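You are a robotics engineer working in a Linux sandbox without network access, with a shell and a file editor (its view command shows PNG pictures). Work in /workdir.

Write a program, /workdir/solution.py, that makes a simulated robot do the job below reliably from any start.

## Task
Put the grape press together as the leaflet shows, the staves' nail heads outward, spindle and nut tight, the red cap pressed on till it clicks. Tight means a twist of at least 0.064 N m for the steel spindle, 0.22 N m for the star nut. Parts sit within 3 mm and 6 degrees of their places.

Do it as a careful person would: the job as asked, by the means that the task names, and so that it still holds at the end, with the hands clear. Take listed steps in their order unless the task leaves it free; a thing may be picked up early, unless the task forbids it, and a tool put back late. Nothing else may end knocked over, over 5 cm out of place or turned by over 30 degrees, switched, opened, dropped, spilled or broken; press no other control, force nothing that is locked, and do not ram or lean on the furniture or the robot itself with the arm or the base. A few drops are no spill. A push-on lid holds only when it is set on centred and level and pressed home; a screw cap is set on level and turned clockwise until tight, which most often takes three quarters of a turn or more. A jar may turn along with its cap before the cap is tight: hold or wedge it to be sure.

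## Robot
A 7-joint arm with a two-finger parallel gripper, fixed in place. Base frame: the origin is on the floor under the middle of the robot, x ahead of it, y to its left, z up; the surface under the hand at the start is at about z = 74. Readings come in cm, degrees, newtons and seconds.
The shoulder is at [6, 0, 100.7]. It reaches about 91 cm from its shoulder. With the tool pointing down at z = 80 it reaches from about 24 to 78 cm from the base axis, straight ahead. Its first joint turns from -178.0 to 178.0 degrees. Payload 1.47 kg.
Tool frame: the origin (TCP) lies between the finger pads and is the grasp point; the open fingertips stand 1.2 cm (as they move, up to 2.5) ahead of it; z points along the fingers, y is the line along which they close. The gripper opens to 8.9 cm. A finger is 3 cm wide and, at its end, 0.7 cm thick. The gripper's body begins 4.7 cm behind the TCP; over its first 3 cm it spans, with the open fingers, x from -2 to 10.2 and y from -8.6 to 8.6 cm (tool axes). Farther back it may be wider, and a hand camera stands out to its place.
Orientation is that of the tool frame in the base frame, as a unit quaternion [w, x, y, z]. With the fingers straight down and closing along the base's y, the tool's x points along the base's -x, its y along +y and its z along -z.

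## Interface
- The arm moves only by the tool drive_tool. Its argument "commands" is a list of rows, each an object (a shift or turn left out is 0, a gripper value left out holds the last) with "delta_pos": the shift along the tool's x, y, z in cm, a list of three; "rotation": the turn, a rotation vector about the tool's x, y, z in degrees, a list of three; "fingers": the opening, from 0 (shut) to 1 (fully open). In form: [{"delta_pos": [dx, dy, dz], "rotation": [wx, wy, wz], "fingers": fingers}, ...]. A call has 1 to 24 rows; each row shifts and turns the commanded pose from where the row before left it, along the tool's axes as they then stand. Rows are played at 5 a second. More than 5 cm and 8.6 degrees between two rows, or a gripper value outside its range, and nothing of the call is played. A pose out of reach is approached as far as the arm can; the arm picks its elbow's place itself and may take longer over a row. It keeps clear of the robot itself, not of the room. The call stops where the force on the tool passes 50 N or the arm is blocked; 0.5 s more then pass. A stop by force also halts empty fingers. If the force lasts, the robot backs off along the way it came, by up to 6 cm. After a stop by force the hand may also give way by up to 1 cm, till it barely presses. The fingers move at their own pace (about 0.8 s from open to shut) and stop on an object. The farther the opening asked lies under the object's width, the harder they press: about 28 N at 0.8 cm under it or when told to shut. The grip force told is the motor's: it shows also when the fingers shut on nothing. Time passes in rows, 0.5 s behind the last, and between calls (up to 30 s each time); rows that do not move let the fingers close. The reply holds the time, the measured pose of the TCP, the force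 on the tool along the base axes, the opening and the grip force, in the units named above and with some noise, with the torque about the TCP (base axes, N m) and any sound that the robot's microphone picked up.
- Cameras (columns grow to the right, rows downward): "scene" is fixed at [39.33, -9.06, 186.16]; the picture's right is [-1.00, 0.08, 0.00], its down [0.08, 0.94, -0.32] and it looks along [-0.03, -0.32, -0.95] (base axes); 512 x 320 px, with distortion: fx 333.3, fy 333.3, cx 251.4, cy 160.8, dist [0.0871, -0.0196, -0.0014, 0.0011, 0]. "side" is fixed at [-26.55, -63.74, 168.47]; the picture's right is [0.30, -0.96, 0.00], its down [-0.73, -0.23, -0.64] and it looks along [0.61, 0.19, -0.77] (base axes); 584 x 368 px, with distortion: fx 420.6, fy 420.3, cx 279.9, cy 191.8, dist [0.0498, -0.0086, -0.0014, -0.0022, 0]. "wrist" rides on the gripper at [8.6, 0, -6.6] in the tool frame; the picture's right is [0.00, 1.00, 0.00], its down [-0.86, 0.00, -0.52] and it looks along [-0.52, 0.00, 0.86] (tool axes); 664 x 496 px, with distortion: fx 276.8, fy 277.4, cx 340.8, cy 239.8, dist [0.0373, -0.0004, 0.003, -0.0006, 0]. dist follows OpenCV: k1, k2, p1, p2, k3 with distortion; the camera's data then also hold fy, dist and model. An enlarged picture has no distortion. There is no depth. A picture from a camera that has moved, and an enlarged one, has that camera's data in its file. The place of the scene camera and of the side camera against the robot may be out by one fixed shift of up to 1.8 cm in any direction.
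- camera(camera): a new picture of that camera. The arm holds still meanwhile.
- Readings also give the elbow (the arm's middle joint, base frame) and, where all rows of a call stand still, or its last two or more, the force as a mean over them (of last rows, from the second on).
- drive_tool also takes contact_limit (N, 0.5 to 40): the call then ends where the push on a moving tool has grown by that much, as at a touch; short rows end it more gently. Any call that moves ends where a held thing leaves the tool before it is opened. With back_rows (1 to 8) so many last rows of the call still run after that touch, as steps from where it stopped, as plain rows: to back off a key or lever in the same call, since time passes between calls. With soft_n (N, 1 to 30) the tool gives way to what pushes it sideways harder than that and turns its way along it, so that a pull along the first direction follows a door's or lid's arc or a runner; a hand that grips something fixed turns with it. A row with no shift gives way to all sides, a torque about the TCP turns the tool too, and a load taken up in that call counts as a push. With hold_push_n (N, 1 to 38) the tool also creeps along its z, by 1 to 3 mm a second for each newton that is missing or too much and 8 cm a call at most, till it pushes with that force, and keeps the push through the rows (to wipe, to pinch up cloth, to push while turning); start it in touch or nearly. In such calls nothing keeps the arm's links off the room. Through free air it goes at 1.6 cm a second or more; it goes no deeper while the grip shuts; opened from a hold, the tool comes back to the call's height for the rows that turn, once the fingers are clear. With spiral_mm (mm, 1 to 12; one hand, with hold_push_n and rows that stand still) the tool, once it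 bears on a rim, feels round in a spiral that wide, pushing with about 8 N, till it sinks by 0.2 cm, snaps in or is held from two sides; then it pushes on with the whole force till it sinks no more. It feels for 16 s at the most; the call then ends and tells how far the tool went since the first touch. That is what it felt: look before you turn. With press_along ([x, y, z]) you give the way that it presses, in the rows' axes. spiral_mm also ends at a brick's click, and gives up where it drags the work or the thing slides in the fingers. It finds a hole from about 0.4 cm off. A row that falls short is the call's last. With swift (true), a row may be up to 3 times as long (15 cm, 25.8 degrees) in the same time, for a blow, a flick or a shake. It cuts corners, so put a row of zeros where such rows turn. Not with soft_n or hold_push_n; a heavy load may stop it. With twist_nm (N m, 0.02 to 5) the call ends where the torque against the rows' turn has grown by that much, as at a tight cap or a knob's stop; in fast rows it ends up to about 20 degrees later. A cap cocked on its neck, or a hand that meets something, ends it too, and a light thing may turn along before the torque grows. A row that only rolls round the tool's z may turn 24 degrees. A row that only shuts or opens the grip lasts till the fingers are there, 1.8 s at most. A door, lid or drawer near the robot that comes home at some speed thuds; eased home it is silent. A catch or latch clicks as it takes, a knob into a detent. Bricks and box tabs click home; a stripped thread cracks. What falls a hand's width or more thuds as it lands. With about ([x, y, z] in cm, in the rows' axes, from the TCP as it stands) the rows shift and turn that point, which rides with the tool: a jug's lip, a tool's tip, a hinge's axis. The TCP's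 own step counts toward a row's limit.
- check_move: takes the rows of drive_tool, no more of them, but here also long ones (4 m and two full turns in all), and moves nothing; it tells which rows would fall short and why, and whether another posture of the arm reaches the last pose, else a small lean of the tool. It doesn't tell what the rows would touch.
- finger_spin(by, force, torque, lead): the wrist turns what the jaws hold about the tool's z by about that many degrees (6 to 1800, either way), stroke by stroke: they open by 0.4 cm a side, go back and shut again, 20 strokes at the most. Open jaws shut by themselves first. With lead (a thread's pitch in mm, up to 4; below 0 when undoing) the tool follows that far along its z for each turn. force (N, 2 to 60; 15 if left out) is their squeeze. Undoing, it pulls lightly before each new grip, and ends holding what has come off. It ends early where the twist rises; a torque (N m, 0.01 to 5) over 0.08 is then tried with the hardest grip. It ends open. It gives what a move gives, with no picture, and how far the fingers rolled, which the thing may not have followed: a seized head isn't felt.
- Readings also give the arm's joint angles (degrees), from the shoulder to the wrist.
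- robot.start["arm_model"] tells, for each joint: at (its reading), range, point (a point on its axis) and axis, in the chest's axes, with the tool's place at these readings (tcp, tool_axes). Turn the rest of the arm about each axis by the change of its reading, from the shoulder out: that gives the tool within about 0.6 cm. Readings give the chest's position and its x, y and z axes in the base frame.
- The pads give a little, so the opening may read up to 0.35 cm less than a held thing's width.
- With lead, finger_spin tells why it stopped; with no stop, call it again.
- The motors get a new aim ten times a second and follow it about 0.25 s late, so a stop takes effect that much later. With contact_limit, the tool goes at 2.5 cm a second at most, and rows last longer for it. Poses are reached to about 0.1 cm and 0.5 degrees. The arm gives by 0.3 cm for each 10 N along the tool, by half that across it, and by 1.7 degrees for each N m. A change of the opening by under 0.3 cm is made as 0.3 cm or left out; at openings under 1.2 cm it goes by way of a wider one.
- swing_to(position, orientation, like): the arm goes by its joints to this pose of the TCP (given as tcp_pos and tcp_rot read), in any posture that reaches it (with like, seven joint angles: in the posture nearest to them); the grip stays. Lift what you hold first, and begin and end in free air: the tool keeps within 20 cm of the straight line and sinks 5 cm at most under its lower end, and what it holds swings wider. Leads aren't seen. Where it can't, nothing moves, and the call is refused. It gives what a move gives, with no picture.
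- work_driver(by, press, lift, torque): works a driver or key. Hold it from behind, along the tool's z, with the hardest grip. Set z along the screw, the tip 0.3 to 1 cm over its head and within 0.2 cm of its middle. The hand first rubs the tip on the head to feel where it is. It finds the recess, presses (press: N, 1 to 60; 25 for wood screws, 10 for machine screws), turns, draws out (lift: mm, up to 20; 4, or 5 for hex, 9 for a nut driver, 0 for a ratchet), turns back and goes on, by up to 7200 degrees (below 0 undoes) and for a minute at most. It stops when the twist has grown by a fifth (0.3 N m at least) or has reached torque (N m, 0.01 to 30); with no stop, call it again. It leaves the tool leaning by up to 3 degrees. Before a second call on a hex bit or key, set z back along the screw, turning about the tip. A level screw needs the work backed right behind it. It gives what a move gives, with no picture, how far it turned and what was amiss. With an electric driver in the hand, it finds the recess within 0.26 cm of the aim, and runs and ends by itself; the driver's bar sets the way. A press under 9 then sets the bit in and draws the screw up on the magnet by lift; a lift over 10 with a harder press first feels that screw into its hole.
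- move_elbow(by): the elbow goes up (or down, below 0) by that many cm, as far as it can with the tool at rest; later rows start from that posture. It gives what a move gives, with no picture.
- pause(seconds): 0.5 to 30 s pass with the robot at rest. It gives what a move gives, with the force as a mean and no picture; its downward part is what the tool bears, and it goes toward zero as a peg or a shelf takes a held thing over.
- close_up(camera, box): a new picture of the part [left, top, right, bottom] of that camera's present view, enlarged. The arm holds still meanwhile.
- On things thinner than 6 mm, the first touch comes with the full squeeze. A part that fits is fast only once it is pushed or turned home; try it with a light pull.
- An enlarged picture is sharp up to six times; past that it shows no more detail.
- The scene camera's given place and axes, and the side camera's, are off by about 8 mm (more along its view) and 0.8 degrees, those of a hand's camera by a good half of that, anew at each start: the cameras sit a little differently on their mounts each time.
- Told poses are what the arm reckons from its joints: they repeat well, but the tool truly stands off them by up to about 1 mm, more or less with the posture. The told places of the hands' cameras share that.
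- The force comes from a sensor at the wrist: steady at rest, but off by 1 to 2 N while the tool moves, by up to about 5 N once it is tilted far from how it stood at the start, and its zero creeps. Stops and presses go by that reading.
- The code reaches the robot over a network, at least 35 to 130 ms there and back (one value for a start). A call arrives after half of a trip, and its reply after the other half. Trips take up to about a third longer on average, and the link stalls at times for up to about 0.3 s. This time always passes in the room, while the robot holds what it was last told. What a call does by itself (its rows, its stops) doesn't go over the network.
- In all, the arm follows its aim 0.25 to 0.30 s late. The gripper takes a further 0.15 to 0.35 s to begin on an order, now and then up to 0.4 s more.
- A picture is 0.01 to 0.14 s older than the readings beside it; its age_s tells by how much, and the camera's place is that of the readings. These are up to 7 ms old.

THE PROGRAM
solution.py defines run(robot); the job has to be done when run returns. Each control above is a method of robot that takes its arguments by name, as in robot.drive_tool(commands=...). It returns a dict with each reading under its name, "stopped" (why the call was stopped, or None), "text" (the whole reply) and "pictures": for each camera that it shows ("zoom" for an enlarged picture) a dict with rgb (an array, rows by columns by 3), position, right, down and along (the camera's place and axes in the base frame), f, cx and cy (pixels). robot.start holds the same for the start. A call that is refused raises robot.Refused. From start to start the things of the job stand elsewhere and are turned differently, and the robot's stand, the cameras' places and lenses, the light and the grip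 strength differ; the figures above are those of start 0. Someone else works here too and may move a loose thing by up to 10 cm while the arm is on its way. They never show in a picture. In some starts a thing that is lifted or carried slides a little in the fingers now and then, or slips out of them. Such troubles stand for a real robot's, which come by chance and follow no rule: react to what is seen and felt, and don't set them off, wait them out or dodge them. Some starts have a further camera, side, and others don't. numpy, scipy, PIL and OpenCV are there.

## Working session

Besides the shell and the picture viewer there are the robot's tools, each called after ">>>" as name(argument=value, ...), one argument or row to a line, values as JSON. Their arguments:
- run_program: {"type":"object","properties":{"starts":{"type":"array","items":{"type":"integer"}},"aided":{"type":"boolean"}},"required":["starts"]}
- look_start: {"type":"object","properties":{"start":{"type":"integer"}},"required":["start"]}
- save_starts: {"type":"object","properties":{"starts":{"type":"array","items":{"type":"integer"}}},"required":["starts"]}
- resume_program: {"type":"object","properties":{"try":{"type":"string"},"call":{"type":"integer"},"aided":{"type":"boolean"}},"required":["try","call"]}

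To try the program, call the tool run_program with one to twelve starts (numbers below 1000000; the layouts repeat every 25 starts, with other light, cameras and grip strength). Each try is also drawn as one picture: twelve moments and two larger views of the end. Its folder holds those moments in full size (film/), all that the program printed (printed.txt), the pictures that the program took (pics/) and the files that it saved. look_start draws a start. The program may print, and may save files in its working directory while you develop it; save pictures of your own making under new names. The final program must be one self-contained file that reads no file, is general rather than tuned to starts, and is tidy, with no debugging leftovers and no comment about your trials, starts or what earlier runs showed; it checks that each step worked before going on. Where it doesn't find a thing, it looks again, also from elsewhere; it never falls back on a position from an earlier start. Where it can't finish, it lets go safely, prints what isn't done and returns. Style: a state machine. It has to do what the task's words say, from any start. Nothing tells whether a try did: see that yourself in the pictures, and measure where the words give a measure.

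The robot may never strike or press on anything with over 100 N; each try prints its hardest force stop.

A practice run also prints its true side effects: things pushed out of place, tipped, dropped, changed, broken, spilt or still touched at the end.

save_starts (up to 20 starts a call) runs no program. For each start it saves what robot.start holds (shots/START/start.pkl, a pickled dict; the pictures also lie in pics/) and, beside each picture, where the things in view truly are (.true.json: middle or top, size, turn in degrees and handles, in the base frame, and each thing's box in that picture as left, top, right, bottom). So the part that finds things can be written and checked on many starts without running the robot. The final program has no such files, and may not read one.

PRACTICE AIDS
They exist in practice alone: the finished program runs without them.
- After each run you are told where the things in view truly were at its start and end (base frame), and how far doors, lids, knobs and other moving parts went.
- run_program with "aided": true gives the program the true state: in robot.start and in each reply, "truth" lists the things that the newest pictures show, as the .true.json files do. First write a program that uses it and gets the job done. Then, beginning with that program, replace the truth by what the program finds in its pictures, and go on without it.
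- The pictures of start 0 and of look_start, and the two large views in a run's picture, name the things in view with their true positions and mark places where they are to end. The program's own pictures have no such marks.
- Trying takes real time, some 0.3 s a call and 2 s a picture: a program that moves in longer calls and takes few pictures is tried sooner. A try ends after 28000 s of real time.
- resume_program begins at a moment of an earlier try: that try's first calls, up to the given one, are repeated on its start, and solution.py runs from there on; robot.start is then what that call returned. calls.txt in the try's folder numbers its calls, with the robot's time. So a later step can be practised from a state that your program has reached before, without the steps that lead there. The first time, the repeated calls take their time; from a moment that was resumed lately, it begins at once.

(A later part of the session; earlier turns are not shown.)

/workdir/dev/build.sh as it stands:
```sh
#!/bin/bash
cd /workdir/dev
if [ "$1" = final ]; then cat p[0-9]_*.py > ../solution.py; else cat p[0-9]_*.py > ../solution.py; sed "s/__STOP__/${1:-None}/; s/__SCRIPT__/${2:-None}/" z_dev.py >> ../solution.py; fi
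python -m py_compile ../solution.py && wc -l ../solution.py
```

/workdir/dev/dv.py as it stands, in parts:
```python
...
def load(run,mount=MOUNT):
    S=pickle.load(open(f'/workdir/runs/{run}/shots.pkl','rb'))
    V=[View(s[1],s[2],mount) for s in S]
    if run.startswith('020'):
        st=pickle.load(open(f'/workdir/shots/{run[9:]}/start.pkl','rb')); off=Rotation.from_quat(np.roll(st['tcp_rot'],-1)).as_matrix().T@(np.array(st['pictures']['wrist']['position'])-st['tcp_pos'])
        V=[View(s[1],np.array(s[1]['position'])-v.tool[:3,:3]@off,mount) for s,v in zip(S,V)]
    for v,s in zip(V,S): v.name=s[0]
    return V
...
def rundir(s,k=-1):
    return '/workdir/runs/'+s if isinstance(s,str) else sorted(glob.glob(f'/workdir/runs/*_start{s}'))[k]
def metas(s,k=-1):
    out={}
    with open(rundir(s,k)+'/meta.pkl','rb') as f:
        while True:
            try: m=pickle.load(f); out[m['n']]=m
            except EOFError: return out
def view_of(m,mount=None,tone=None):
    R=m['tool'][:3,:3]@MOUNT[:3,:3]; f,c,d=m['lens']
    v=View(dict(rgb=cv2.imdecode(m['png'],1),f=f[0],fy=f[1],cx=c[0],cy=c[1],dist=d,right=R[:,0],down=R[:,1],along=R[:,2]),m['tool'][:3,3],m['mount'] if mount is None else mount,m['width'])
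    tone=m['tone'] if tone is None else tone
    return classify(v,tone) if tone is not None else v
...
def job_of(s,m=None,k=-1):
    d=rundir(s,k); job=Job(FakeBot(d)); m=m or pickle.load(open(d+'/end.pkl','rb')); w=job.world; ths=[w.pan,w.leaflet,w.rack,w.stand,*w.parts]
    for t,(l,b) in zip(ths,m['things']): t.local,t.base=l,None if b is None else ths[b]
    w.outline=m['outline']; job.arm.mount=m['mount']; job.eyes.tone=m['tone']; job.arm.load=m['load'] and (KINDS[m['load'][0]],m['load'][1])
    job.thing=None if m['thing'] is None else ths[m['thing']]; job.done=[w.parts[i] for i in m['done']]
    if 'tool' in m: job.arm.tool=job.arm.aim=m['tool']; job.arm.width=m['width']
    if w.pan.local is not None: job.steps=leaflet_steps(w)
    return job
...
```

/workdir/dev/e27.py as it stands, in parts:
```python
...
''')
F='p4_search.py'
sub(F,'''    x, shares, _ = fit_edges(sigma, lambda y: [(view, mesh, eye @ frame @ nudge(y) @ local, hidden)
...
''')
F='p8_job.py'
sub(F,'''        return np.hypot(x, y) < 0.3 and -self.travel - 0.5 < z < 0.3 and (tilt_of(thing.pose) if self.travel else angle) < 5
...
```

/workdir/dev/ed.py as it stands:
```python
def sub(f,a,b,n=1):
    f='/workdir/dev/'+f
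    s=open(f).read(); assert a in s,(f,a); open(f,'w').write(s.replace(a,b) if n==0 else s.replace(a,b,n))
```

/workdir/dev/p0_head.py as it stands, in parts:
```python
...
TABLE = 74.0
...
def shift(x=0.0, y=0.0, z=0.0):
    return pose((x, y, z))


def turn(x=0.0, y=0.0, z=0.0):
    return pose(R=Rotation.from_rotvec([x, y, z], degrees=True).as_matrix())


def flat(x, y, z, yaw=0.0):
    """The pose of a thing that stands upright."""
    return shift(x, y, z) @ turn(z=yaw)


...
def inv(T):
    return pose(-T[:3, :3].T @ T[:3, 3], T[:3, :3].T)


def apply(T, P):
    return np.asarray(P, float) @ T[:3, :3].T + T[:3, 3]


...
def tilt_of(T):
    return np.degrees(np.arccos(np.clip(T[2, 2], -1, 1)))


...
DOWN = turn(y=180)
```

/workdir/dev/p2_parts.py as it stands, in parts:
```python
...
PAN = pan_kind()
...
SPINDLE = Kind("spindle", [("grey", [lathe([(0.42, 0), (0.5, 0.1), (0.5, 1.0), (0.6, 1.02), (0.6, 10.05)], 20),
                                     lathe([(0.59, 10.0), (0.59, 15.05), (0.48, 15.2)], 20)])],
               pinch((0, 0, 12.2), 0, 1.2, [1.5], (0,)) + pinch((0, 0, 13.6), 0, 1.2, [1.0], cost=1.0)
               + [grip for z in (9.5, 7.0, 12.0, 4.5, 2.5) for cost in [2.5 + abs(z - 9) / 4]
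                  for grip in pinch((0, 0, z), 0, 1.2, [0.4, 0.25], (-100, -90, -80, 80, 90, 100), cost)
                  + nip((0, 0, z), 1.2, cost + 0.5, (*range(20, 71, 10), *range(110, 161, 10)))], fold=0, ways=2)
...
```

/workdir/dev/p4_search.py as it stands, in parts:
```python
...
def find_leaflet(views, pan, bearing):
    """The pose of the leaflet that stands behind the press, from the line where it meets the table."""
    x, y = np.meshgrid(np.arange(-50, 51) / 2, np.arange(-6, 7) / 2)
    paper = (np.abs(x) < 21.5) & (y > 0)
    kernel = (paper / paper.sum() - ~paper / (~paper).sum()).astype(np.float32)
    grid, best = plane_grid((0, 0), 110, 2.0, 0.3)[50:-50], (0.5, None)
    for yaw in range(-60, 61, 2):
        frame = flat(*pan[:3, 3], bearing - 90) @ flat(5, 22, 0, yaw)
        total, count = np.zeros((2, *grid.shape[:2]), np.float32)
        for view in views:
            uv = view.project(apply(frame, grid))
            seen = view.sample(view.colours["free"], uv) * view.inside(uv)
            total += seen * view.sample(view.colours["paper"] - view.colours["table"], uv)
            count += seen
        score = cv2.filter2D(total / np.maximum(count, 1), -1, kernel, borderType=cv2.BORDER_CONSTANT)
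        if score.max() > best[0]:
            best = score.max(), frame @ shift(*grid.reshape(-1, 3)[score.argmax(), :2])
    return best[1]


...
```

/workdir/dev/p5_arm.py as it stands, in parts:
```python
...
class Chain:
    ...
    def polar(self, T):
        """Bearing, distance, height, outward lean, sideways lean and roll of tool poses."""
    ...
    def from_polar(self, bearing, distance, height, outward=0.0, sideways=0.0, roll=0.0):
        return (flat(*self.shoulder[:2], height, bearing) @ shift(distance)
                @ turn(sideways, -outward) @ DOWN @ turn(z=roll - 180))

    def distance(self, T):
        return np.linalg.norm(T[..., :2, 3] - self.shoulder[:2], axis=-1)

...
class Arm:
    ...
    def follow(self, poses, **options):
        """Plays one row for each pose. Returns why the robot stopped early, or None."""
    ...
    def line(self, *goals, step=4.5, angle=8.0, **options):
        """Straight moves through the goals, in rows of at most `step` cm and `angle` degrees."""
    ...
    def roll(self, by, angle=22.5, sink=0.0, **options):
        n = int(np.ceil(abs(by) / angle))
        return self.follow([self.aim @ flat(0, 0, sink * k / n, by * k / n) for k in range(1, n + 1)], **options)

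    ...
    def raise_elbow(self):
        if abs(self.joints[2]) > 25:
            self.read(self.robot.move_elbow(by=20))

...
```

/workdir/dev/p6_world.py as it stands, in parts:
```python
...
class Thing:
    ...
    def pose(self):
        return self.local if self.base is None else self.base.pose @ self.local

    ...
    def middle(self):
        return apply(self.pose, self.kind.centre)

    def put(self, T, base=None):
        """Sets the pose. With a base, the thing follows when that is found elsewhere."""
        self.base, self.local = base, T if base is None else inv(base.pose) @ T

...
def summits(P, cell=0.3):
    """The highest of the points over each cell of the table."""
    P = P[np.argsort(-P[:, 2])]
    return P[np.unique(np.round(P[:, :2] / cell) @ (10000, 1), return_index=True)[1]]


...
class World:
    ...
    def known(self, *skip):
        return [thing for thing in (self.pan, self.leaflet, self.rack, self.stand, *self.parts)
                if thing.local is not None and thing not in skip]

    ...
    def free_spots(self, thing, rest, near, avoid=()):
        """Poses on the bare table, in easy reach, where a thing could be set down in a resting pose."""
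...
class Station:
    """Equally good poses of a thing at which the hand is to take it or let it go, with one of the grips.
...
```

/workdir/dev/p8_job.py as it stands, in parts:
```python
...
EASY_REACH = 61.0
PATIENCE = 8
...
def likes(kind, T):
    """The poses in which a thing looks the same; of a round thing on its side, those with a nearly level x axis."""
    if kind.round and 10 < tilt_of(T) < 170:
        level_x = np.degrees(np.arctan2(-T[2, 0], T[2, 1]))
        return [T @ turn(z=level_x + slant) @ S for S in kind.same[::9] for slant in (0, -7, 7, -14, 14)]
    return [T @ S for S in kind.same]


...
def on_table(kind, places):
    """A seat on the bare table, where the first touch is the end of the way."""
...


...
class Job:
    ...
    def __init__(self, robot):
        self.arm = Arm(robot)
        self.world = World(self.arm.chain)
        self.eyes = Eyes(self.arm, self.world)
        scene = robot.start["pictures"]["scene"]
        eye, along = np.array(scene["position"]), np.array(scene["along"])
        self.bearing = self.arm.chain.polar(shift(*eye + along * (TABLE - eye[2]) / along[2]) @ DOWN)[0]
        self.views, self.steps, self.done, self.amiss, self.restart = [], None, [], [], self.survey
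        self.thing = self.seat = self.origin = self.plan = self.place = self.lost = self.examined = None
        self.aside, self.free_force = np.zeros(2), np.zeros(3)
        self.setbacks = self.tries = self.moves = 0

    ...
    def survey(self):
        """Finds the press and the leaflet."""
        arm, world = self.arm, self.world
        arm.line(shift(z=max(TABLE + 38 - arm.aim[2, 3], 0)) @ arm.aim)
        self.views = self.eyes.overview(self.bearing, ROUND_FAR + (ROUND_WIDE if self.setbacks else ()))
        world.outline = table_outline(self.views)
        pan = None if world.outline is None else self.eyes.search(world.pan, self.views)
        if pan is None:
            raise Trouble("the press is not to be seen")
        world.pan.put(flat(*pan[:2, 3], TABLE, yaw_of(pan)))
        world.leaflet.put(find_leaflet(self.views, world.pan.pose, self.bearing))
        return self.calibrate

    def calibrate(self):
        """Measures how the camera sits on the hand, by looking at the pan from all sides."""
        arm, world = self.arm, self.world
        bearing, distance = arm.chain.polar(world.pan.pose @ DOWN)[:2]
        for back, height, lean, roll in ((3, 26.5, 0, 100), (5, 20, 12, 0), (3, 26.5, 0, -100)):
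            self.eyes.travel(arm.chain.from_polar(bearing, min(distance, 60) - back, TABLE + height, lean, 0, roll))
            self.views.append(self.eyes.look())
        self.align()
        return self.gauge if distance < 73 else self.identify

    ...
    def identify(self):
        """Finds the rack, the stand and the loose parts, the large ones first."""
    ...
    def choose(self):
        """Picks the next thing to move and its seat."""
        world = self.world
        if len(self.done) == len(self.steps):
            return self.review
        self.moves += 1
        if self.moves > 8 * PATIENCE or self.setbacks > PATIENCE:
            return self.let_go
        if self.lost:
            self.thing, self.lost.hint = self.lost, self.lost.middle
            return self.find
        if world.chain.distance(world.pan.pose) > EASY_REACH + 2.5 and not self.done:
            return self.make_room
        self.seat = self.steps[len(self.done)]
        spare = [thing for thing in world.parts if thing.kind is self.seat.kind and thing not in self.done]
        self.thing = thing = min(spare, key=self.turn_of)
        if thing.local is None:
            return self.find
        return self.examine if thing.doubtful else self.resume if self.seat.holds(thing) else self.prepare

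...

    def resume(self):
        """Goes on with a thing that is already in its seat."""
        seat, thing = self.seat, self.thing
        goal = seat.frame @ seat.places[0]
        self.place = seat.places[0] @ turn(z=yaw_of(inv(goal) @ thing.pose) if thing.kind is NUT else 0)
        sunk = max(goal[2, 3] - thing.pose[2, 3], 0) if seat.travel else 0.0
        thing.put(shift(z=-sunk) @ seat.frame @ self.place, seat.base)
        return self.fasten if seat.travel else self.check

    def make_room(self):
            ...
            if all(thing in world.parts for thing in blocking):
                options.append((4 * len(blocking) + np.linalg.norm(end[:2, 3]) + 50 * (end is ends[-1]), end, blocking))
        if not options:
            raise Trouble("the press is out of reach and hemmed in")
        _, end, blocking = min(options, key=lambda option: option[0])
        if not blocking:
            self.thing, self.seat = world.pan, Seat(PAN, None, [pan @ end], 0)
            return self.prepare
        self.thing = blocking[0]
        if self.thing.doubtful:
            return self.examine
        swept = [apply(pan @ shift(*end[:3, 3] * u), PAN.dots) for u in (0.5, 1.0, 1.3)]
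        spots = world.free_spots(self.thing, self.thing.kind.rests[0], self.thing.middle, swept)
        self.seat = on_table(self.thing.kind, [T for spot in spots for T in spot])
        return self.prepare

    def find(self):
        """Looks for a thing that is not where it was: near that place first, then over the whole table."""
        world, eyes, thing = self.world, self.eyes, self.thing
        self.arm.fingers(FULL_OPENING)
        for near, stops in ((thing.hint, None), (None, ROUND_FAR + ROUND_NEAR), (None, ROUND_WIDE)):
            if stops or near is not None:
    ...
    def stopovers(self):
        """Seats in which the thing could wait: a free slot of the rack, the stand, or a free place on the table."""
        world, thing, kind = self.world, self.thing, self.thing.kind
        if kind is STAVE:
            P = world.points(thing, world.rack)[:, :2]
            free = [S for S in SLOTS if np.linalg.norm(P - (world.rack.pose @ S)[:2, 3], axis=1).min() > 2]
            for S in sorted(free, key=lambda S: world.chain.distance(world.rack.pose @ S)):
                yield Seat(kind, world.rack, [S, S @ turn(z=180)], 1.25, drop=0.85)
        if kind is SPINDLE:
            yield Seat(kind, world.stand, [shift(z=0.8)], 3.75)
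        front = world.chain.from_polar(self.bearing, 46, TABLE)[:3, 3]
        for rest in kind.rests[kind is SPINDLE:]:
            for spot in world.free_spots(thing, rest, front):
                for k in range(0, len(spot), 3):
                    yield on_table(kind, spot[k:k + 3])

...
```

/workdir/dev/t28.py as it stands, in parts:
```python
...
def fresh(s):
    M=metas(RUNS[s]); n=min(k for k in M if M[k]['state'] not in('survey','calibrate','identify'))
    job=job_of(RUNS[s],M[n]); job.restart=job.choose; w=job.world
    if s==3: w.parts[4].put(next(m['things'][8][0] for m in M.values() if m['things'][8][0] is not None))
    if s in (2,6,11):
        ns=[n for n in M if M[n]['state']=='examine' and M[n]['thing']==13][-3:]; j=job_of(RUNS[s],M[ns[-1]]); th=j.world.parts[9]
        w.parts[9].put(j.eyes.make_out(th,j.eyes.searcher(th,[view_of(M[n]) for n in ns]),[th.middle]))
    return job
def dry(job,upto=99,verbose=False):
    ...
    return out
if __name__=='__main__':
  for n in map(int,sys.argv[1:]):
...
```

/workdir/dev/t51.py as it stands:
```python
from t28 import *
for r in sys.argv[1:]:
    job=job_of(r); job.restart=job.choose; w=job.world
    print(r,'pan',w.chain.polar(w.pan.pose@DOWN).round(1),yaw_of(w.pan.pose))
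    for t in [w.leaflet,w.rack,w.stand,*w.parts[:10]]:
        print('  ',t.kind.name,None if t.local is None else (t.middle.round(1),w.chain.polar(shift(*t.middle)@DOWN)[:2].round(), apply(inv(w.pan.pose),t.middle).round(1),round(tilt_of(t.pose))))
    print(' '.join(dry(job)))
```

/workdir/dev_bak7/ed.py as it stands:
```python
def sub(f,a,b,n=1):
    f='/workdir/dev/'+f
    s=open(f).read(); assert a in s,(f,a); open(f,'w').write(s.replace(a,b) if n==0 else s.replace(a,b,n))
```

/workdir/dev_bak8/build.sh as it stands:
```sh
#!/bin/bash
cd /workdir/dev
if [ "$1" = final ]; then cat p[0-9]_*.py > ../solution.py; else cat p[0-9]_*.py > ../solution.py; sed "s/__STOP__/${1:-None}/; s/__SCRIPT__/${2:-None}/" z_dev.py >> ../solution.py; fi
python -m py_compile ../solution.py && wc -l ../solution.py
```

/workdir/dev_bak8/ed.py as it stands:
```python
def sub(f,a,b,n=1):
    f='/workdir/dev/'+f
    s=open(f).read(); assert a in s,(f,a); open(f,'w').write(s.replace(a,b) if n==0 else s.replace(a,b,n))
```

```bash
cd /workdir/dev; python - <<'E'
from ed import sub
sub('p4_search.py','frame = flat(*pan[:3, 3], bearing - 90) @ flat(5, 22, 0, yaw)','frame = flat(*pan[:3, 3], bearing - 90) @ flat(15, 20, 0, yaw)')
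E
cat > t54.py <<'E'
"""re-identify from metas and store the world."""
from dv import *
def reident(r):
    M=metas(r); ns=[n for n in M if M[n]['state'] in('survey','identify')]; after=[n for n in M if n>max(ns)]
    job=job_of(r,M[after[0]] if after else None); w=job.world; job.restart=job.choose
    V=[view_of(M[n],job.arm.mount,job.eyes.tone) for n in ns]
    for t in [w.leaflet,w.rack,w.stand,*w.parts]: t.put(None)
    job.views=V[:3]+[None]*3; job.eyes.overview=lambda *a: V[3:]
    job.identify(); return job
if __name__=='__main__':
  for r in sys.argv[1:]:
    job=reident(r); w=job.world
    for t in [w.leaflet,w.rack,w.stand,*w.parts[:10]]:
        print('  ',t.kind.name,None if t.local is None else (t.middle.round(1),w.chain.polar(shift(*t.middle)@DOWN)[:2].round(), apply(inv(w.pan.pose),t.middle).round(1),round(tilt_of(t.pose))))
    m=pickle.load(open(rundir(r)+'/end.pkl','rb')); ths=[w.pan,w.leaflet,w.rack,w.stand,*w.parts]
    m['things']=[(t.local,None if t.base is None else ths.index(t.base)) for t in ths]
    pickle.dump(m,open(rundir(r)+'/end.pkl','wb'))
E
python t54.py 036_start22; python t51.py 036_start22 | tail -1
```

```text
   leaflet (array([97. , -7.6, 83.9]), array([-5., 91.]), array([ -3.8, -27.1,   9.9]), 0)
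   rack (array([57.9, 25.1, 75. ]), array([26., 58.]), array([28.2, 12.5,  1. ]), 0)
   stand (array([ 48.9, -27.8,  75.3]), array([-33.,  51.]), array([-24.8,  20.6,   1.3]), 0)
   spindle (array([ 48.9, -27.8,  82.5]), array([-33.,  51.]), array([-24.8,  20.6,   8.5]), 0)
   drain grid (array([ 72.5, -27.2,  74.9]), array([-22.,  72.]), array([-23.8,  -3. ,   0.9]), 0)
   pressing board (array([ 70.6, -47.1,  76.5]), array([-36.,  80.]), array([-43.7,  -1.4,   2.5]), 0)
   pressing board (array([ 59.5, -29. ,  76.5]), array([-28.,  61.]), array([-25.9,  10. ,   2.5]), 0)
   hoop (array([47.8,  6.9, 74.7]), array([ 9., 42.]), array([ 9.9, 22.3,  0.7]), 0)
   cup (array([ 51. , -47.5,  76.1]), array([-47.,  65.]), array([-44.4,  18.1,   2.1]), 0)
   thrust plate (array([ 44. , -16.3,  74.5]), array([-23.,  41.]), array([-13.4,  25.7,   0.5]), 0)
   star nut (array([48.6, -8.1, 75.1]), array([-11.,  43.]), array([-5.1, 21.3,  1.1]), 0)
   cap (array([ 41.7, -10.3,  74.8]), array([-16.,  37.]), array([-7.4, 28.1,  0.8]), 0)
   spout (array([72.8, 37.5, 75.4]), array([29., 77.]), array([40.9, -2.2,  1.4]), 23)
SLIDE 3.3 spin grid(w2.2 36,-5|36,2)[10s] stav stav stav stav stav stav stav stav stav stav hoop boar boar>0(w1.4 20,4|20,1) boar plat nut cap cup spou(w2.5 12,19|0,0)
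```

```bash
cd /workdir/dev; python - <<'E'
from ed import sub
sub('p8_job.py','''        arm.line(shift(z=max(TABLE + 38 - arm.aim[2, 3], 0)) @ arm.aim)
        self.views =''','''        arm.line(shift(z=max(TABLE + 38 - arm.aim[2, 3], 0)) @ arm.aim)
        arm.follow([arm.aim @ turn(z=-arm.joints[6] * k / 8) for k in range(1, 9)])
        arm.raise_elbow()
        self.views =''')
E
./build.sh "'choose'"; python - <<'E'
import pickle
s=pickle.load(open('/workdir/shots/20/start.pkl','rb')); print(s['arm_model']['range'])
E
```

```text
2458 ../solution.py
[[-175.0, 175.0], [-116.0, 118.0], [-175.0, 175.0], [-3.0, 181.0], [-175.0, 175.0], [-95.0, 178.0], [-175.0, 175.0]]
```

```bash
cd /workdir/dev; python - <<'E'
from ed import sub
sub('p8_job.py','''        arm.follow([arm.aim @ turn(z=-arm.joints[6] * k / 8) for k in range(1, 9)])
''','''        arm.roll(-arm.joints[6])
''')
E
./build.sh "'choose'"
```

```text
2458 ../solution.py
```

>>> run_program(
  starts=[12,13,16,17,18,19,20,21,22,23],
)

```text
start 12: the program ran to its end; ended at 70 s after 44 calls; force stops 0; side effects: none; picture: runs/037_start12/film.png
truly, at the start (base frame, cm): press pan middle [70.4, 0.6, 78.3], turned -89.0 degrees; oak stave middle [51.0, 28.2, 79.2], turned -89.0 degrees; oak stave middle [56.0, 28.3, 79.2], turned -89.0 degrees; oak stave middle [61.0, 28.4, 79.2], turned -89.0 degrees; oak stave middle [66.0, 28.4, 79.2], turned -89.0 degrees; oak stave middle [71.0, 28.5, 79.2], turned -89.0 degrees; oak stave middle [51.0, 23.2, 79.2], turned -89.0 degrees; oak stave middle [56.0, 23.3, 79.2], turned -89.0 degrees; oak stave middle [61.0, 23.4, 79.2], turned -89.0 degrees; oak stave middle [66.0, 23.4, 79.2], turned -89.0 degrees; oak stave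 middle [71.0, 23.5, 79.2], turned -89.0 degrees; drain grid middle [74.7, -30.0, 75.7], turned -94.0 degrees; iron hoop middle [47.7, 5.7, 74.7], turned -88.0 degrees; pressing board middle [61.9, -33.2, 78.0], turned 48.0 degrees; pressing board middle [63.9, -44.0, 78.0], turned -167.0 degrees; thrust plate middle [52.3, -13.9, 74.5], turned -119.0 degrees
truly, at the end (base frame, cm): press pan middle [70.4, 0.6, 78.3], turned -89.0 degrees; oak stave middle [51.0, 28.2, 79.2], turned -89.0 degrees; oak stave middle [56.0, 28.3, 79.2], turned -89.0 degrees; oak stave middle [61.0, 28.4, 79.2], turned -89.0 degrees; oak stave middle [66.0, 28.4, 79.2], turned -89.0 degrees; oak stave middle [71.0, 28.5, 79.2], turned -89.0 degrees; oak stave middle [51.0, 23.2, 79.2], turned -89.0 degrees; oak stave middle [56.0, 23.3, 79.2], turned -89.0 degrees; oak stave middle [61.0, 23.4, 79.2], turned -89.0 degrees; oak stave middle [66.0, 23.4, 79.2], turned -89.0 degrees; oak stave middle [71.0, 23.5, 79.2], turned -89.0 degrees; drain grid middle [74.7, -30.0, 75.7], turned -94.0 degrees; iron hoop middle [47.7, 5.7, 74.7], turned -88.0 degrees; pressing board middle [61.9, -33.2, 78.0], turned 48.0 degrees; pressing board middle [63.9, -44.0, 78.0], turned -167.0 degrees; thrust plate middle [52.3, -13.9, 74.5], turned -119.0 degrees
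excess 0.04
done 0 t 69.9 real 215

start 13: the program ran to its end; ended at 60 s after 39 calls; force stops 0; side effects: none; picture: runs/037_start13/film.png
truly, at the start (base frame, cm): press pan middle [59.6, -12.7, 78.3], turned -102.0 degrees; oak stave middle [42.7, 17.6, 79.2], turned -89.0 degrees; oak stave middle [47.7, 17.7, 79.2], turned -89.0 degrees; oak stave middle [52.7, 17.8, 79.2], turned -89.0 degrees; oak stave middle [57.7, 17.8, 79.2], turned -89.0 degrees; oak stave middle [62.7, 17.9, 79.2], turned -89.0 degrees; oak stave middle [42.8, 12.6, 79.2], turned -89.0 degrees; oak stave middle [47.8, 12.7, 79.2], turned -89.0 degrees; oak stave middle [52.8, 12.8, 79.2], turned -89.0 degrees; oak stave middle [57.8, 12.8, 79.2], turned -89.0 degrees; oak stave middle [62.8, 12.9, 79.2], turned -89.0 degrees; drain grid middle [69.5, -38.1, 75.7], turned 169.0 degrees; iron hoop middle [37.7, -2.1, 74.7], turned -89.0 degrees; pressing board middle [51.0, -36.5, 78.0], turned -88.0 degrees; pressing board middle [67.0, -56.1, 78.0], turned -28.0 degrees; thrust plate middle [39.5, -22.3, 74.5], turned 10.0 degrees
truly, at the end (base frame, cm): press pan middle [59.6, -12.7, 78.3], turned -102.0 degrees; oak stave middle [42.7, 17.6, 79.2], turned -89.0 degrees; oak stave middle [47.7, 17.7, 79.2], turned -89.0 degrees; oak stave middle [52.7, 17.8, 79.2], turned -89.0 degrees; oak stave middle [57.7, 17.8, 79.2], turned -89.0 degrees; oak stave middle [62.7, 17.9, 79.2], turned -89.0 degrees; oak stave middle [42.8, 12.6, 79.2], turned -89.0 degrees; oak stave middle [47.8, 12.7, 79.2], turned -89.0 degrees; oak stave middle [52.8, 12.8, 79.2], turned -89.0 degrees; oak stave middle [57.8, 12.8, 79.2], turned -89.0 degrees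; oak stave middle [62.8, 12.9, 79.2], turned -89.0 degrees; drain grid middle [69.5, -38.1, 75.7], turned 169.0 degrees; iron hoop middle [37.7, -2.1, 74.7], turned -89.0 degrees; pressing board middle [51.0, -36.5, 78.0], turned -88.0 degrees; pressing board middle [67.0, -56.1, 78.0], turned -28.0 degrees; thrust plate middle [39.5, -22.3, 74.5], turned 10.0 degrees
excess -0.01
done 0 t 60.2 real 216

start 16: the program ran to its end; ended at 63 s after 37 calls; force stops 0; side effects: none; picture: runs/037_start16/film.png
truly, at the start (base frame, cm): press pan middle [66.0, -0.5, 78.3], turned -89.0 degrees; oak stave middle [44.7, 27.8, 79.2], turned -86.0 degrees; oak stave middle [49.7, 28.1, 79.2], turned -86.0 degrees; oak stave middle [54.7, 28.4, 79.2], turned -86.0 degrees; oak stave middle [59.6, 28.7, 79.2], turned -86.0 degrees; oak stave middle [64.6, 29.0, 79.2], turned -86.0 degrees; oak stave middle [45.0, 22.8, 79.2], turned -86.0 degrees; oak stave middle [50.0, 23.1, 79.2], turned -86.0 degrees; oak stave middle [55.0, 23.4, 79.2], turned -86.0 degrees; oak stave middle [59.9, 23.8, 79.2], turned -86.0 degrees; oak stave middle [64.9, 24.1, 79.2], turned -86.0 degrees; drain grid middle [67.3, -23.0, 75.7], turned -174.0 degrees; iron hoop middle [43.3, 6.2, 74.7], turned -86.0 degrees; pressing board middle [54.9, -30.0, 78.0], turned -73.0 degrees; pressing board middle [65.8, -39.5, 78.0], turned 8.0 degrees; thrust plate middle [48.6, -9.4, 74.5], turned -108.0 degrees
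truly, at the end (base frame, cm): press pan middle [66.0, -0.5, 78.3], turned -89.0 degrees; oak stave middle [44.7, 27.8, 79.2], turned -86.0 degrees; oak stave middle [49.7, 28.1, 79.2], turned -86.0 degrees; oak stave middle [54.7, 28.4, 79.2], turned -86.0 degrees; oak stave middle [59.6, 28.7, 79.2], turned -86.0 degrees; oak stave middle [64.6, 29.0, 79.2], turned -86.0 degrees; oak stave middle [45.0, 22.8, 79.2], turned -86.0 degrees; oak stave middle [50.0, 23.1, 79.2], turned -86.0 degrees; oak stave middle [55.0, 23.4, 79.2], turned -86.0 degrees; oak stave middle [59.9, 23.8, 79.2], turned -86.0 degrees; oak stave middle [64.9, 24.1, 79.2], turned -86.0 degrees; drain grid middle [67.3, -23.0, 75.7], turned -174.0 degrees; iron hoop middle [43.3, 6.2, 74.7], turned -86.0 degrees; pressing board middle [54.9, -30.0, 78.0], turned -73.0 degrees; pressing board middle [65.8, -39.5, 78.0], turned 8.0 degrees; thrust plate middle [48.6, -9.4, 74.5], turned -108.0 degrees
excess 0.02
done 0 t 63.1 real 222

start 17: the program ran to its end; ended at 63 s after 39 calls; force stops 0; side effects: none; picture: runs/037_start17/film.png
truly, at the start (base frame, cm): press pan middle [64.3, -8.7, 78.3], turned -83.0 degrees; oak stave middle [58.0, 23.2, 79.2], turned -93.0 degrees; oak stave middle [63.0, 22.9, 79.2], turned -93.0 degrees; oak stave middle [68.0, 22.6, 79.2], turned -93.0 degrees; oak stave middle [73.0, 22.4, 79.2], turned -93.0 degrees; oak stave middle [78.0, 22.1, 79.2], turned -93.0 degrees; oak stave middle [57.7, 18.2, 79.2], turned -93.0 degrees; oak stave middle [62.7, 17.9, 79.2], turned -93.0 degrees; oak stave middle [67.7, 17.7, 79.2], turned -93.0 degrees; oak stave middle [72.7, 17.4, 79.2], turned -93.0 degrees; oak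 stave middle [77.7, 17.1, 79.2], turned -93.0 degrees; drain grid middle [70.7, -35.2, 75.7], turned 44.0 degrees; iron hoop middle [41.8, 2.3, 74.7], turned -88.0 degrees; pressing board middle [54.0, -31.8, 78.0], turned 173.0 degrees; pressing board middle [64.5, -52.5, 78.0], turned 66.0 degrees; thrust plate middle [45.7, -21.0, 74.5], turned -44.0 degrees
truly, at the end (base frame, cm): press pan middle [64.3, -8.7, 78.3], turned -83.0 degrees; oak stave middle [58.0, 23.2, 79.2], turned -93.0 degrees; oak stave middle [63.0, 22.9, 79.2], turned -93.0 degrees; oak stave middle [68.0, 22.6, 79.2], turned -93.0 degrees; oak stave middle [73.0, 22.4, 79.2], turned -93.0 degrees; oak stave middle [78.0, 22.1, 79.2], turned -93.0 degrees; oak stave middle [57.7, 18.2, 79.2], turned -93.0 degrees; oak stave middle [62.7, 17.9, 79.2], turned -93.0 degrees; oak stave middle [67.7, 17.7, 79.2], turned -93.0 degrees; oak stave middle [72.7, 17.4, 79.2], turned -93.0 degrees; oak stave middle [77.7, 17.1, 79.2], turned -93.0 degrees; drain grid middle [70.7, -35.2, 75.7], turned 44.0 degrees; iron hoop middle [41.8, 2.3, 74.7], turned -88.0 degrees; pressing board middle [54.0, -31.8, 78.0], turned 173.0 degrees; pressing board middle [64.5, -52.5, 78.0], turned 66.0 degrees; thrust plate middle [45.7, -21.0, 74.5], turned -44.0 degrees
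excess 0.04
done 0 t 63.3 real 201

start 18: the program ran to its end; ended at 60 s after 38 calls; force stops 0; side effects: none; picture: runs/037_start18/film.png
truly, at the start (base frame, cm): press pan middle [65.5, -16.0, 78.3], turned -89.0 degrees; oak stave middle [45.3, 12.1, 79.2], turned -88.0 degrees; oak stave middle [50.3, 12.2, 79.2], turned -88.0 degrees; oak stave middle [55.3, 12.4, 79.2], turned -88.0 degrees; oak stave middle [60.3, 12.6, 79.2], turned -88.0 degrees; oak stave middle [65.3, 12.7, 79.2], turned -88.0 degrees; oak stave middle [45.5, 7.1, 79.2], turned -88.0 degrees; oak stave middle [50.5, 7.2, 79.2], turned -88.0 degrees; oak stave middle [55.5, 7.4, 79.2], turned -88.0 degrees; oak stave middle [60.5, 7.6, 79.2], turned -88.0 degrees; oak stave middle [65.5, 7.7, 79.2], turned -88.0 degrees; drain grid middle [63.4, -45.8, 75.7], turned 2.0 degrees; iron hoop middle [42.8, -9.7, 74.7], turned -85.0 degrees; pressing board middle [50.6, -39.8, 78.0], turned -76.0 degrees; pressing board middle [68.4, -60.9, 78.0], turned 128.0 degrees; thrust plate middle [47.3, -26.5, 74.5], turned -32.0 degrees
truly, at the end (base frame, cm): press pan middle [65.5, -16.0, 78.3], turned -89.0 degrees; oak stave middle [45.3, 12.1, 79.2], turned -88.0 degrees; oak stave middle [50.3, 12.2, 79.2], turned -88.0 degrees; oak stave middle [55.3, 12.4, 79.2], turned -88.0 degrees; oak stave middle [60.3, 12.6, 79.2], turned -88.0 degrees; oak stave middle [65.3, 12.7, 79.2], turned -88.0 degrees; oak stave middle [45.5, 7.1, 79.2], turned -88.0 degrees; oak stave middle [50.5, 7.2, 79.2], turned -88.0 degrees; oak stave middle [55.5, 7.4, 79.2], turned -88.0 degrees; oak stave middle [60.5, 7.6, 79.2], turned -88.0 degrees; oak stave middle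 [65.5, 7.7, 79.2], turned -88.0 degrees; drain grid middle [63.4, -45.8, 75.7], turned 2.0 degrees; iron hoop middle [42.8, -9.7, 74.7], turned -85.0 degrees; pressing board middle [50.6, -39.8, 78.0], turned -76.0 degrees; pressing board middle [68.4, -60.9, 78.0], turned 128.0 degrees; thrust plate middle [47.3, -26.5, 74.5], turned -32.0 degrees
excess -0.02
done 0 t 60.0 real 191

start 19: the program ran to its end; ended at 66 s after 42 calls; force stops 0; side effects: none; picture: runs/037_start19/film.png
truly, at the start (base frame, cm): press pan middle [69.9, 0.4, 78.3], turned -104.0 degrees; oak stave middle [48.9, 28.6, 79.2], turned -94.0 degrees; oak stave middle [53.9, 28.2, 79.2], turned -94.0 degrees; oak stave middle [58.9, 27.9, 79.2], turned -94.0 degrees; oak stave middle [63.9, 27.6, 79.2], turned -94.0 degrees; oak stave middle [68.9, 27.2, 79.2], turned -94.0 degrees; oak stave middle [48.6, 23.6, 79.2], turned -94.0 degrees; oak stave middle [53.6, 23.2, 79.2], turned -94.0 degrees; oak stave middle [58.6, 22.9, 79.2], turned -94.0 degrees; oak stave middle [63.6, 22.6, 79.2], turned -94.0 degrees; oak stave middle [68.6, 22.2, 79.2], turned -94.0 degrees; drain grid middle [76.9, -25.4, 75.7], turned 22.0 degrees; iron hoop middle [48.0, 6.5, 74.7], turned -93.0 degrees; pressing board middle [61.8, -27.6, 78.0], turned -121.0 degrees; pressing board middle [65.1, -37.8, 78.0], turned -4.0 degrees; thrust plate middle [44.1, -12.4, 74.5], turned 100.0 degrees
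truly, at the end (base frame, cm): press pan middle [69.9, 0.4, 78.3], turned -104.0 degrees; oak stave middle [48.9, 28.6, 79.2], turned -94.0 degrees; oak stave middle [53.9, 28.2, 79.2], turned -94.0 degrees; oak stave middle [58.9, 27.9, 79.2], turned -94.0 degrees; oak stave middle [63.9, 27.6, 79.2], turned -94.0 degrees; oak stave middle [68.9, 27.2, 79.2], turned -94.0 degrees; oak stave middle [48.6, 23.6, 79.2], turned -94.0 degrees; oak stave middle [53.6, 23.2, 79.2], turned -94.0 degrees; oak stave middle [58.6, 22.9, 79.2], turned -94.0 degrees; oak stave middle [63.6, 22.6, 79.2], turned -94.0 degrees; oak stave middle [68.6, 22.2, 79.2], turned -94.0 degrees; drain grid middle [76.9, -25.4, 75.7], turned 22.0 degrees; iron hoop middle [48.0, 6.5, 74.7], turned -93.0 degrees; pressing board middle [61.8, -27.6, 78.0], turned -121.0 degrees; pressing board middle [65.1, -37.8, 78.0], turned -4.0 degrees; thrust plate middle [44.1, -12.4, 74.5], turned 100.0 degrees
excess 0.01
done 0 t 66.1 real 182

start 20: the program ran to its end; ended at 60 s after 37 calls; force stops 0; side effects: none; picture: runs/037_start20/film.png
truly, at the start (base frame, cm): press pan middle [49.8, 42.0, 78.3], turned -50.0 degrees; oak stave middle [14.4, 50.6, 79.2], turned -41.0 degrees; oak stave middle [17.7, 54.4, 79.2], turned -41.0 degrees; oak stave middle [21.0, 58.2, 79.2], turned -41.0 degrees; oak stave middle [24.2, 61.9, 79.2], turned -41.0 degrees; oak stave middle [27.5, 65.7, 79.2], turned -41.0 degrees; oak stave middle [18.2, 47.3, 79.2], turned -41.0 degrees; oak stave middle [21.5, 51.1, 79.2], turned -41.0 degrees; oak stave middle [24.7, 54.9, 79.2], turned -41.0 degrees; oak stave middle [28.0, 58.7, 79.2], turned -41.0 degrees; oak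 stave middle [31.3, 62.5, 79.2], turned -41.0 degrees; drain grid middle [71.0, 27.5, 75.7], turned -58.0 degrees; iron hoop middle [27.6, 32.1, 74.7], turned 160.0 degrees; pressing board middle [56.6, 16.7, 78.0], turned -56.0 degrees; pressing board middle [82.1, 17.5, 78.0], turned -22.0 degrees; thrust plate middle [43.2, 18.0, 74.5], turned 155.0 degrees
truly, at the end (base frame, cm): press pan middle [49.8, 42.0, 78.3], turned -50.0 degrees; oak stave middle [14.4, 50.6, 79.2], turned -41.0 degrees; oak stave middle [17.7, 54.4, 79.2], turned -41.0 degrees; oak stave middle [21.0, 58.2, 79.2], turned -41.0 degrees; oak stave middle [24.2, 61.9, 79.2], turned -41.0 degrees; oak stave middle [27.5, 65.7, 79.2], turned -41.0 degrees; oak stave middle [18.2, 47.3, 79.2], turned -41.0 degrees; oak stave middle [21.5, 51.1, 79.2], turned -41.0 degrees; oak stave middle [24.7, 54.9, 79.2], turned -41.0 degrees; oak stave middle [28.0, 58.7, 79.2], turned -41.0 degrees; oak stave middle [31.3, 62.5, 79.2], turned -41.0 degrees; drain grid middle [71.0, 27.5, 75.7], turned -58.0 degrees; iron hoop middle [27.6, 32.1, 74.7], turned 160.0 degrees; pressing board middle [56.6, 16.7, 78.0], turned -56.0 degrees; pressing board middle [82.1, 17.5, 78.0], turned -22.0 degrees; thrust plate middle [43.2, 18.0, 74.5], turned 155.0 degrees
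excess 0.02
done 0 t 60.3 real 204

start 21: the program ran to its end; ended at 65 s after 37 calls; force stops 0; side effects: none; picture: runs/037_start21/film.png
truly, at the start (base frame, cm): press pan middle [37.4, 54.2, 78.3], turned -44.0 degrees; oak stave middle [3.8, 63.9, 79.2], turned -44.0 degrees; oak stave middle [7.3, 67.4, 79.2], turned -44.0 degrees; oak stave middle [10.8, 71.0, 79.2], turned -44.0 degrees; oak stave middle [14.3, 74.6, 79.2], turned -44.0 degrees; oak stave middle [17.8, 78.1, 79.2], turned -44.0 degrees; oak stave middle [7.4, 60.4, 79.2], turned -44.0 degrees; oak stave middle [10.9, 63.9, 79.2], turned -44.0 degrees; oak stave middle [14.4, 67.5, 79.2], turned -44.0 degrees; oak stave middle [17.9, 71.1, 79.2], turned -44.0 degrees; oak stave middle [21.4, 74.6, 79.2], turned -44.0 degrees; drain grid middle [56.0, 42.1, 75.7], turned 45.0 degrees; iron hoop middle [16.0, 47.5, 74.7], turned -38.0 degrees; pressing board middle [52.4, 12.9, 78.0], turned -117.0 degrees; pressing board middle [67.7, 29.2, 78.0], turned 85.0 degrees; thrust plate middle [29.5, 35.3, 74.5], turned -66.0 degrees
truly, at the end (base frame, cm): press pan middle [37.4, 54.2, 78.3], turned -44.0 degrees; oak stave middle [3.8, 63.9, 79.2], turned -44.0 degrees; oak stave middle [7.3, 67.4, 79.2], turned -44.0 degrees; oak stave middle [10.8, 71.0, 79.2], turned -44.0 degrees; oak stave middle [14.3, 74.6, 79.2], turned -44.0 degrees; oak stave middle [17.8, 78.1, 79.2], turned -44.0 degrees; oak stave middle [7.4, 60.4, 79.2], turned -44.0 degrees; oak stave middle [10.9, 63.9, 79.2], turned -44.0 degrees; oak stave middle [14.4, 67.5, 79.2], turned -44.0 degrees; oak stave middle [17.9, 71.1, 79.2], turned -44.0 degrees; oak stave middle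 [21.4, 74.6, 79.2], turned -44.0 degrees; drain grid middle [56.0, 42.1, 75.7], turned 45.0 degrees; iron hoop middle [16.0, 47.5, 74.7], turned -38.0 degrees; pressing board middle [52.4, 12.9, 78.0], turned -117.0 degrees; pressing board middle [67.7, 29.2, 78.0], turned 85.0 degrees; thrust plate middle [29.5, 35.3, 74.5], turned -66.0 degrees
excess -0.05
done 0 t 64.8 real 228

start 22: the program ran to its end; ended at 64 s after 37 calls; force stops 0; side effects: none; picture: runs/037_start22/film.png
truly, at the start (base frame, cm): press pan middle [70.0, 1.5, 78.3], turned 89.0 degrees; oak stave middle [50.3, 27.5, 79.2], turned -89.0 degrees; oak stave middle [55.3, 27.5, 79.2], turned -89.0 degrees; oak stave middle [60.3, 27.6, 79.2], turned -89.0 degrees; oak stave middle [65.3, 27.7, 79.2], turned -89.0 degrees; oak stave middle [70.3, 27.8, 79.2], turned -89.0 degrees; oak stave middle [50.4, 22.5, 79.2], turned -89.0 degrees; oak stave middle [55.4, 22.5, 79.2], turned -89.0 degrees; oak stave middle [60.4, 22.6, 79.2], turned -89.0 degrees; oak stave middle [65.4, 22.7, 79.2], turned -89.0 degrees; oak stave middle [70.4, 22.8, 79.2], turned -89.0 degrees; drain grid middle [72.4, -27.2, 75.7], turned -113.0 degrees; iron hoop middle [47.6, 6.8, 74.7], turned -81.0 degrees; pressing board middle [59.2, -29.1, 78.0], turned 94.0 degrees; pressing board middle [70.6, -46.8, 78.0], turned -24.0 degrees; thrust plate middle [43.9, -16.2, 74.5], turned -8.0 degrees
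truly, at the end (base frame, cm): press pan middle [70.0, 1.5, 78.3], turned 89.0 degrees; oak stave middle [50.3, 27.5, 79.2], turned -89.0 degrees; oak stave middle [55.3, 27.5, 79.2], turned -89.0 degrees; oak stave middle [60.3, 27.6, 79.2], turned -89.0 degrees; oak stave middle [65.3, 27.7, 79.2], turned -89.0 degrees; oak stave middle [70.3, 27.8, 79.2], turned -89.0 degrees; oak stave middle [50.4, 22.5, 79.2], turned -89.0 degrees; oak stave middle [55.4, 22.5, 79.2], turned -89.0 degrees; oak stave middle [60.4, 22.6, 79.2], turned -89.0 degrees; oak stave middle [65.4, 22.7, 79.2], turned -89.0 degrees; oak stave middle [70.4, 22.8, 79.2], turned -89.0 degrees; drain grid middle [72.4, -27.2, 75.7], turned -113.0 degrees; iron hoop middle [47.6, 6.8, 74.7], turned -81.0 degrees; pressing board middle [59.2, -29.1, 78.0], turned 94.0 degrees; pressing board middle [70.6, -46.8, 78.0], turned -24.0 degrees; thrust plate middle [43.9, -16.2, 74.5], turned -8.0 degrees
excess 0.01
done 0 t 64.0 real 216

start 23: the program ran to its end; ended at 68 s after 42 calls; force stops 0; side effects: none; picture: runs/037_start23/film.png
truly, at the start (base frame, cm): press pan middle [43.7, 46.2, 78.3], turned -53.0 degrees; oak stave middle [9.5, 53.2, 79.2], turned -46.0 degrees; oak stave middle [13.1, 56.7, 79.2], turned -46.0 degrees; oak stave middle [16.7, 60.1, 79.2], turned -46.0 degrees; oak stave middle [20.3, 63.6, 79.2], turned -46.0 degrees; oak stave middle [23.9, 67.1, 79.2], turned -46.0 degrees; oak stave middle [13.0, 49.6, 79.2], turned -46.0 degrees; oak stave middle [16.6, 53.1, 79.2], turned -46.0 degrees; oak stave middle [20.2, 56.5, 79.2], turned -46.0 degrees; oak stave middle [23.8, 60.0, 79.2], turned -46.0 degrees; oak stave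 middle [27.4, 63.4, 79.2], turned -46.0 degrees; drain grid middle [61.1, 30.6, 75.7], turned -55.0 degrees; iron hoop middle [24.2, 35.7, 74.7], turned -41.0 degrees; pressing board middle [51.8, 20.0, 78.0], turned -79.0 degrees; pressing board middle [73.9, 23.3, 78.0], turned 27.0 degrees; thrust plate middle [38.9, 27.4, 74.5], turned 132.0 degrees
truly, at the end (base frame, cm): press pan middle [43.7, 46.2, 78.3], turned -53.0 degrees; oak stave middle [9.5, 53.2, 79.2], turned -46.0 degrees; oak stave middle [13.1, 56.7, 79.2], turned -46.0 degrees; oak stave middle [16.7, 60.1, 79.2], turned -46.0 degrees; oak stave middle [20.3, 63.6, 79.2], turned -46.0 degrees; oak stave middle [23.9, 67.1, 79.2], turned -46.0 degrees; oak stave middle [13.0, 49.6, 79.2], turned -46.0 degrees; oak stave middle [16.6, 53.1, 79.2], turned -46.0 degrees; oak stave middle [20.2, 56.5, 79.2], turned -46.0 degrees; oak stave middle [23.8, 60.0, 79.2], turned -46.0 degrees; oak stave middle [27.4, 63.4, 79.2], turned -46.0 degrees; drain grid middle [61.1, 30.6, 75.7], turned -55.0 degrees; iron hoop middle [24.2, 35.7, 74.7], turned -41.0 degrees; pressing board middle [51.8, 20.0, 78.0], turned -79.0 degrees; pressing board middle [73.9, 23.3, 78.0], turned 27.0 degrees; thrust plate middle [38.9, 27.4, 74.5], turned 132.0 degrees
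excess 0.00
done 0 t 67.4 real 228
```

```bash
cd /workdir/dev; cat > lay.py <<'E'
from t28 import *
LAY={**{s:f'033_start{175+s}' for s in range(12)},**{s:f'037_start{s}' for s in range(12,24)},14:'036_start14',15:'036_start15'}
def start_job(s):
    r=LAY[s]
    if s<12:
        M=metas(r); n=min(k for k in M if M[k]['state'] not in('survey','calibrate','gauge','identify')); job=job_of(r,M[n])
        if s==11: job=fresh(11)
    else: job=job_of(r)
    job.restart=job.choose; return job
if __name__=='__main__':
  for n in map(int,sys.argv[1:]):
    t=time.time(); job=start_job(n); print(n,round(float(job.world.chain.distance(job.world.pan.pose)),1),' '.join(dry(job)).replace('stav stav stav stav stav','5st'),round(time.time()-t),flush=True)
E
cat > t55.py <<'E'
from lay import *
for s in range(24):
    job=start_job(s); w=job.world; b,d=w.chain.polar(w.pan.pose@DOWN)[:2]; o=[]
    for t in w.parts[1:10]:
        if t.local is None: o.append(t.kind.name+' NONE'); continue
        bb,dd=w.chain.polar(shift(*t.middle)@DOWN)[:2]; lat=min(d,61)*np.sin(np.radians(bb-b))
        if dd>min(d,61) and abs(lat)<28 or dd>75: o.append(f'{t.kind.name.split()[-1]} d{dd:.0f} lat{lat:.0f}')
    print(s,f'{d:.0f}',' | '.join(o),flush=True)
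E
python t55.py
```

```text
0 63 board d82 lat-38 | spout d84 lat16
1 70 grid d83 lat-22 | board d85 lat-32 | spout d70 lat12
2 63 board d78 lat-38 | spout d82 lat21
3 61 grid d72 lat-28 | board d77 lat-37
4 53 spout d60 lat13
5 65 
6 56 grid d61 lat-27
7 55 board d70 lat-23 | cap d60 lat-27
8 63 grid d77 lat-32
9 59 
10 67 grid d70 lat-27
11 60 grid d73 lat-21 | board d80 lat-30 | board d62 lat-27
12 65 spout d71 lat27
13 55 grid d74 lat-21 | board d83 lat-31
14 65 grid d75 lat-24 | board d79 lat-38 | spout d82 lat6
15 57 grid d61 lat-27 | spout d82 lat-5
16 60 grid d65 lat-25 | spout d72 lat15
17 58 grid d74 lat-24 | board d79 lat-36
18 60 board d87 lat-33
19 65 grid d75 lat-25
20 61 grid d71 lat-26 | board d78 lat-35 | spout d76 lat13
21 64 grid d65 lat-25
22 64 grid d72 lat-20 | board d80 lat-33 | spout d77 lat33
23 61 grid d63 lat-27
```

```bash
cd /workdir/dev; python - <<'E'
from ed import sub
sub('p8_job.py','''        if world.chain.distance(world.pan.pose) > EASY_REACH + 2.5 and not self.done:
            return self.make_room
''','''        if world.chain.distance(world.pan.pose) > EASY_REACH + 2.5 and not self.done:
            return self.make_room
        self.thing = None if self.done or self.moves > 2 * PATIENCE else self.shut_in()
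        if self.thing:
            return self.put_aside(self.front)
''')
sub('p8_job.py','''    def resume(self):''','''    def shut_in(self):
        """A loose part behind the press that the hand could no longer get at when its turn comes, or None."""
        world, press = self.world, []
        bearing, distance = world.chain.polar(world.pan.pose @ DOWN)[:2]
        for seat, thing in product(self.steps, world.known()):
            if thing is world.pan:
                press.append(apply(seat.frame @ shift(z=1) @ seat.places[0], seat.kind.dots))
            elif thing.kind is seat.kind and thing.base is None and thing.failures < 3:
                way, far = world.chain.polar(shift(*thing.middle) @ DOWN)[:2]
                if far > distance and abs(way - bearing) < 22:
                    station = Station(world, thing, likes(thing.kind, thing.pose), thing.kind.grips)
                    station.points = summits(np.vstack([station.points, *press[:-1]]))
                    if not any(map(station.best, range(len(station.grips)))):
                        return thing
        return None

    def resume(self):''')
sub('p8_job.py','''        self.thing = blocking[0]
        if self.thing.doubtful:
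            return self.examine
        swept = [apply(pan @ shift(*end[:3, 3] * u), PAN.dots) for u in (0.5, 1.0, 1.3)]
        spots = world.free_spots(self.thing, self.thing.kind.rests[0], self.thing.middle, swept)
        self.seat = on_table(self.thing.kind, [T for spot in spots for T in spot])
        return self.prepare
''','''        self.thing = blocking[0]
        swept = [apply(pan @ shift(*end[:3, 3] * u), PAN.dots) for u in (0.5, 1.0, 1.3)]
        return self.put_aside(self.thing.middle, swept)

    def put_aside(self, near, avoid=()):
        """The state that goes on with moving the thing to a free spot near a place."""
        thing = self.thing
        if thing.doubtful:
            return self.examine
        spots = self.world.free_spots(thing, thing.kind.rests[0], near, avoid)
        self.seat = on_table(thing.kind, [T for spot in spots for T in spot])
        return self.prepare
''')
sub('p8_job.py','''        front = world.chain.from_polar(self.bearing, 46, TABLE)[:3, 3]
        for rest in kind.rests[kind is SPINDLE:]:
            for spot in world.free_spots(thing, rest, front):''','''        for rest in kind.rests[kind is SPINDLE:]:
            for spot in world.free_spots(thing, rest, self.front):''')
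sub('p8_job.py','''        self.views, self.steps, self.done,''','''        self.front = self.arm.chain.from_polar(self.bearing, 46, TABLE)[:3, 3]
        self.views, self.steps, self.done,''')
E
python lay.py 14 20 0 & python lay.py 15 2 16; wait
```

```text
14 64.8 hoop>0 SLIDE 4.0 spou>22~(w7.2 36,1|14,33)[6s] spin grid(w2.2 35,-9|36,-1)[9s] 5st 5st hoop boar boar(w4.0 28,-12|30,-1) plat nut cap cup spou(w2.5 -23,3|0,0) 28
15 57.3 spou>22~(w3.0 28,-14|31,-1)[6s] spin grid(w2.2 35,6|36,-1)[12s] 5st 5st hoop boar boar plat nut cap cup spou(w2.5 -19,12|0,0) 30
20 61.2 spin grid(w2.2 36,4|36,-5)[10s] 5st 5st hoop boar boar>0(w1.4 16,-11|20,2) boar plat nut cap cup(w5.5 10,2|6,-8) spou>22(w2.5 12,-12|17,0) spou(w2.5 -23,1|0,0) 31
2 62.8 spou>22~(w3.0 26,9|-27,-3)[6s] spin grid(w2.2 36,-6|36,5)[10s] stav stav(w0.8 4,9|4,-9) stav(w0.8 -3,-9|7,7) stav(w0.8 4,9|8,-6) 5st stav hoop boar boar>0(w1.4 19,-7|20,-2) boar plat nut cap cup spou(w2.5 -17,-15|0,0) 33
0 63.1 DRAG spout 20
16 60.1 spin grid(w2.2 36,-6|36,-2)[10s] 5st 5st hoop boar boar(w4.0 7,-8|10,-1) plat nut cap cup spou>22(w2.5 7,3|7,-1) spou(w2.5 -23,3|0,0) 27
```

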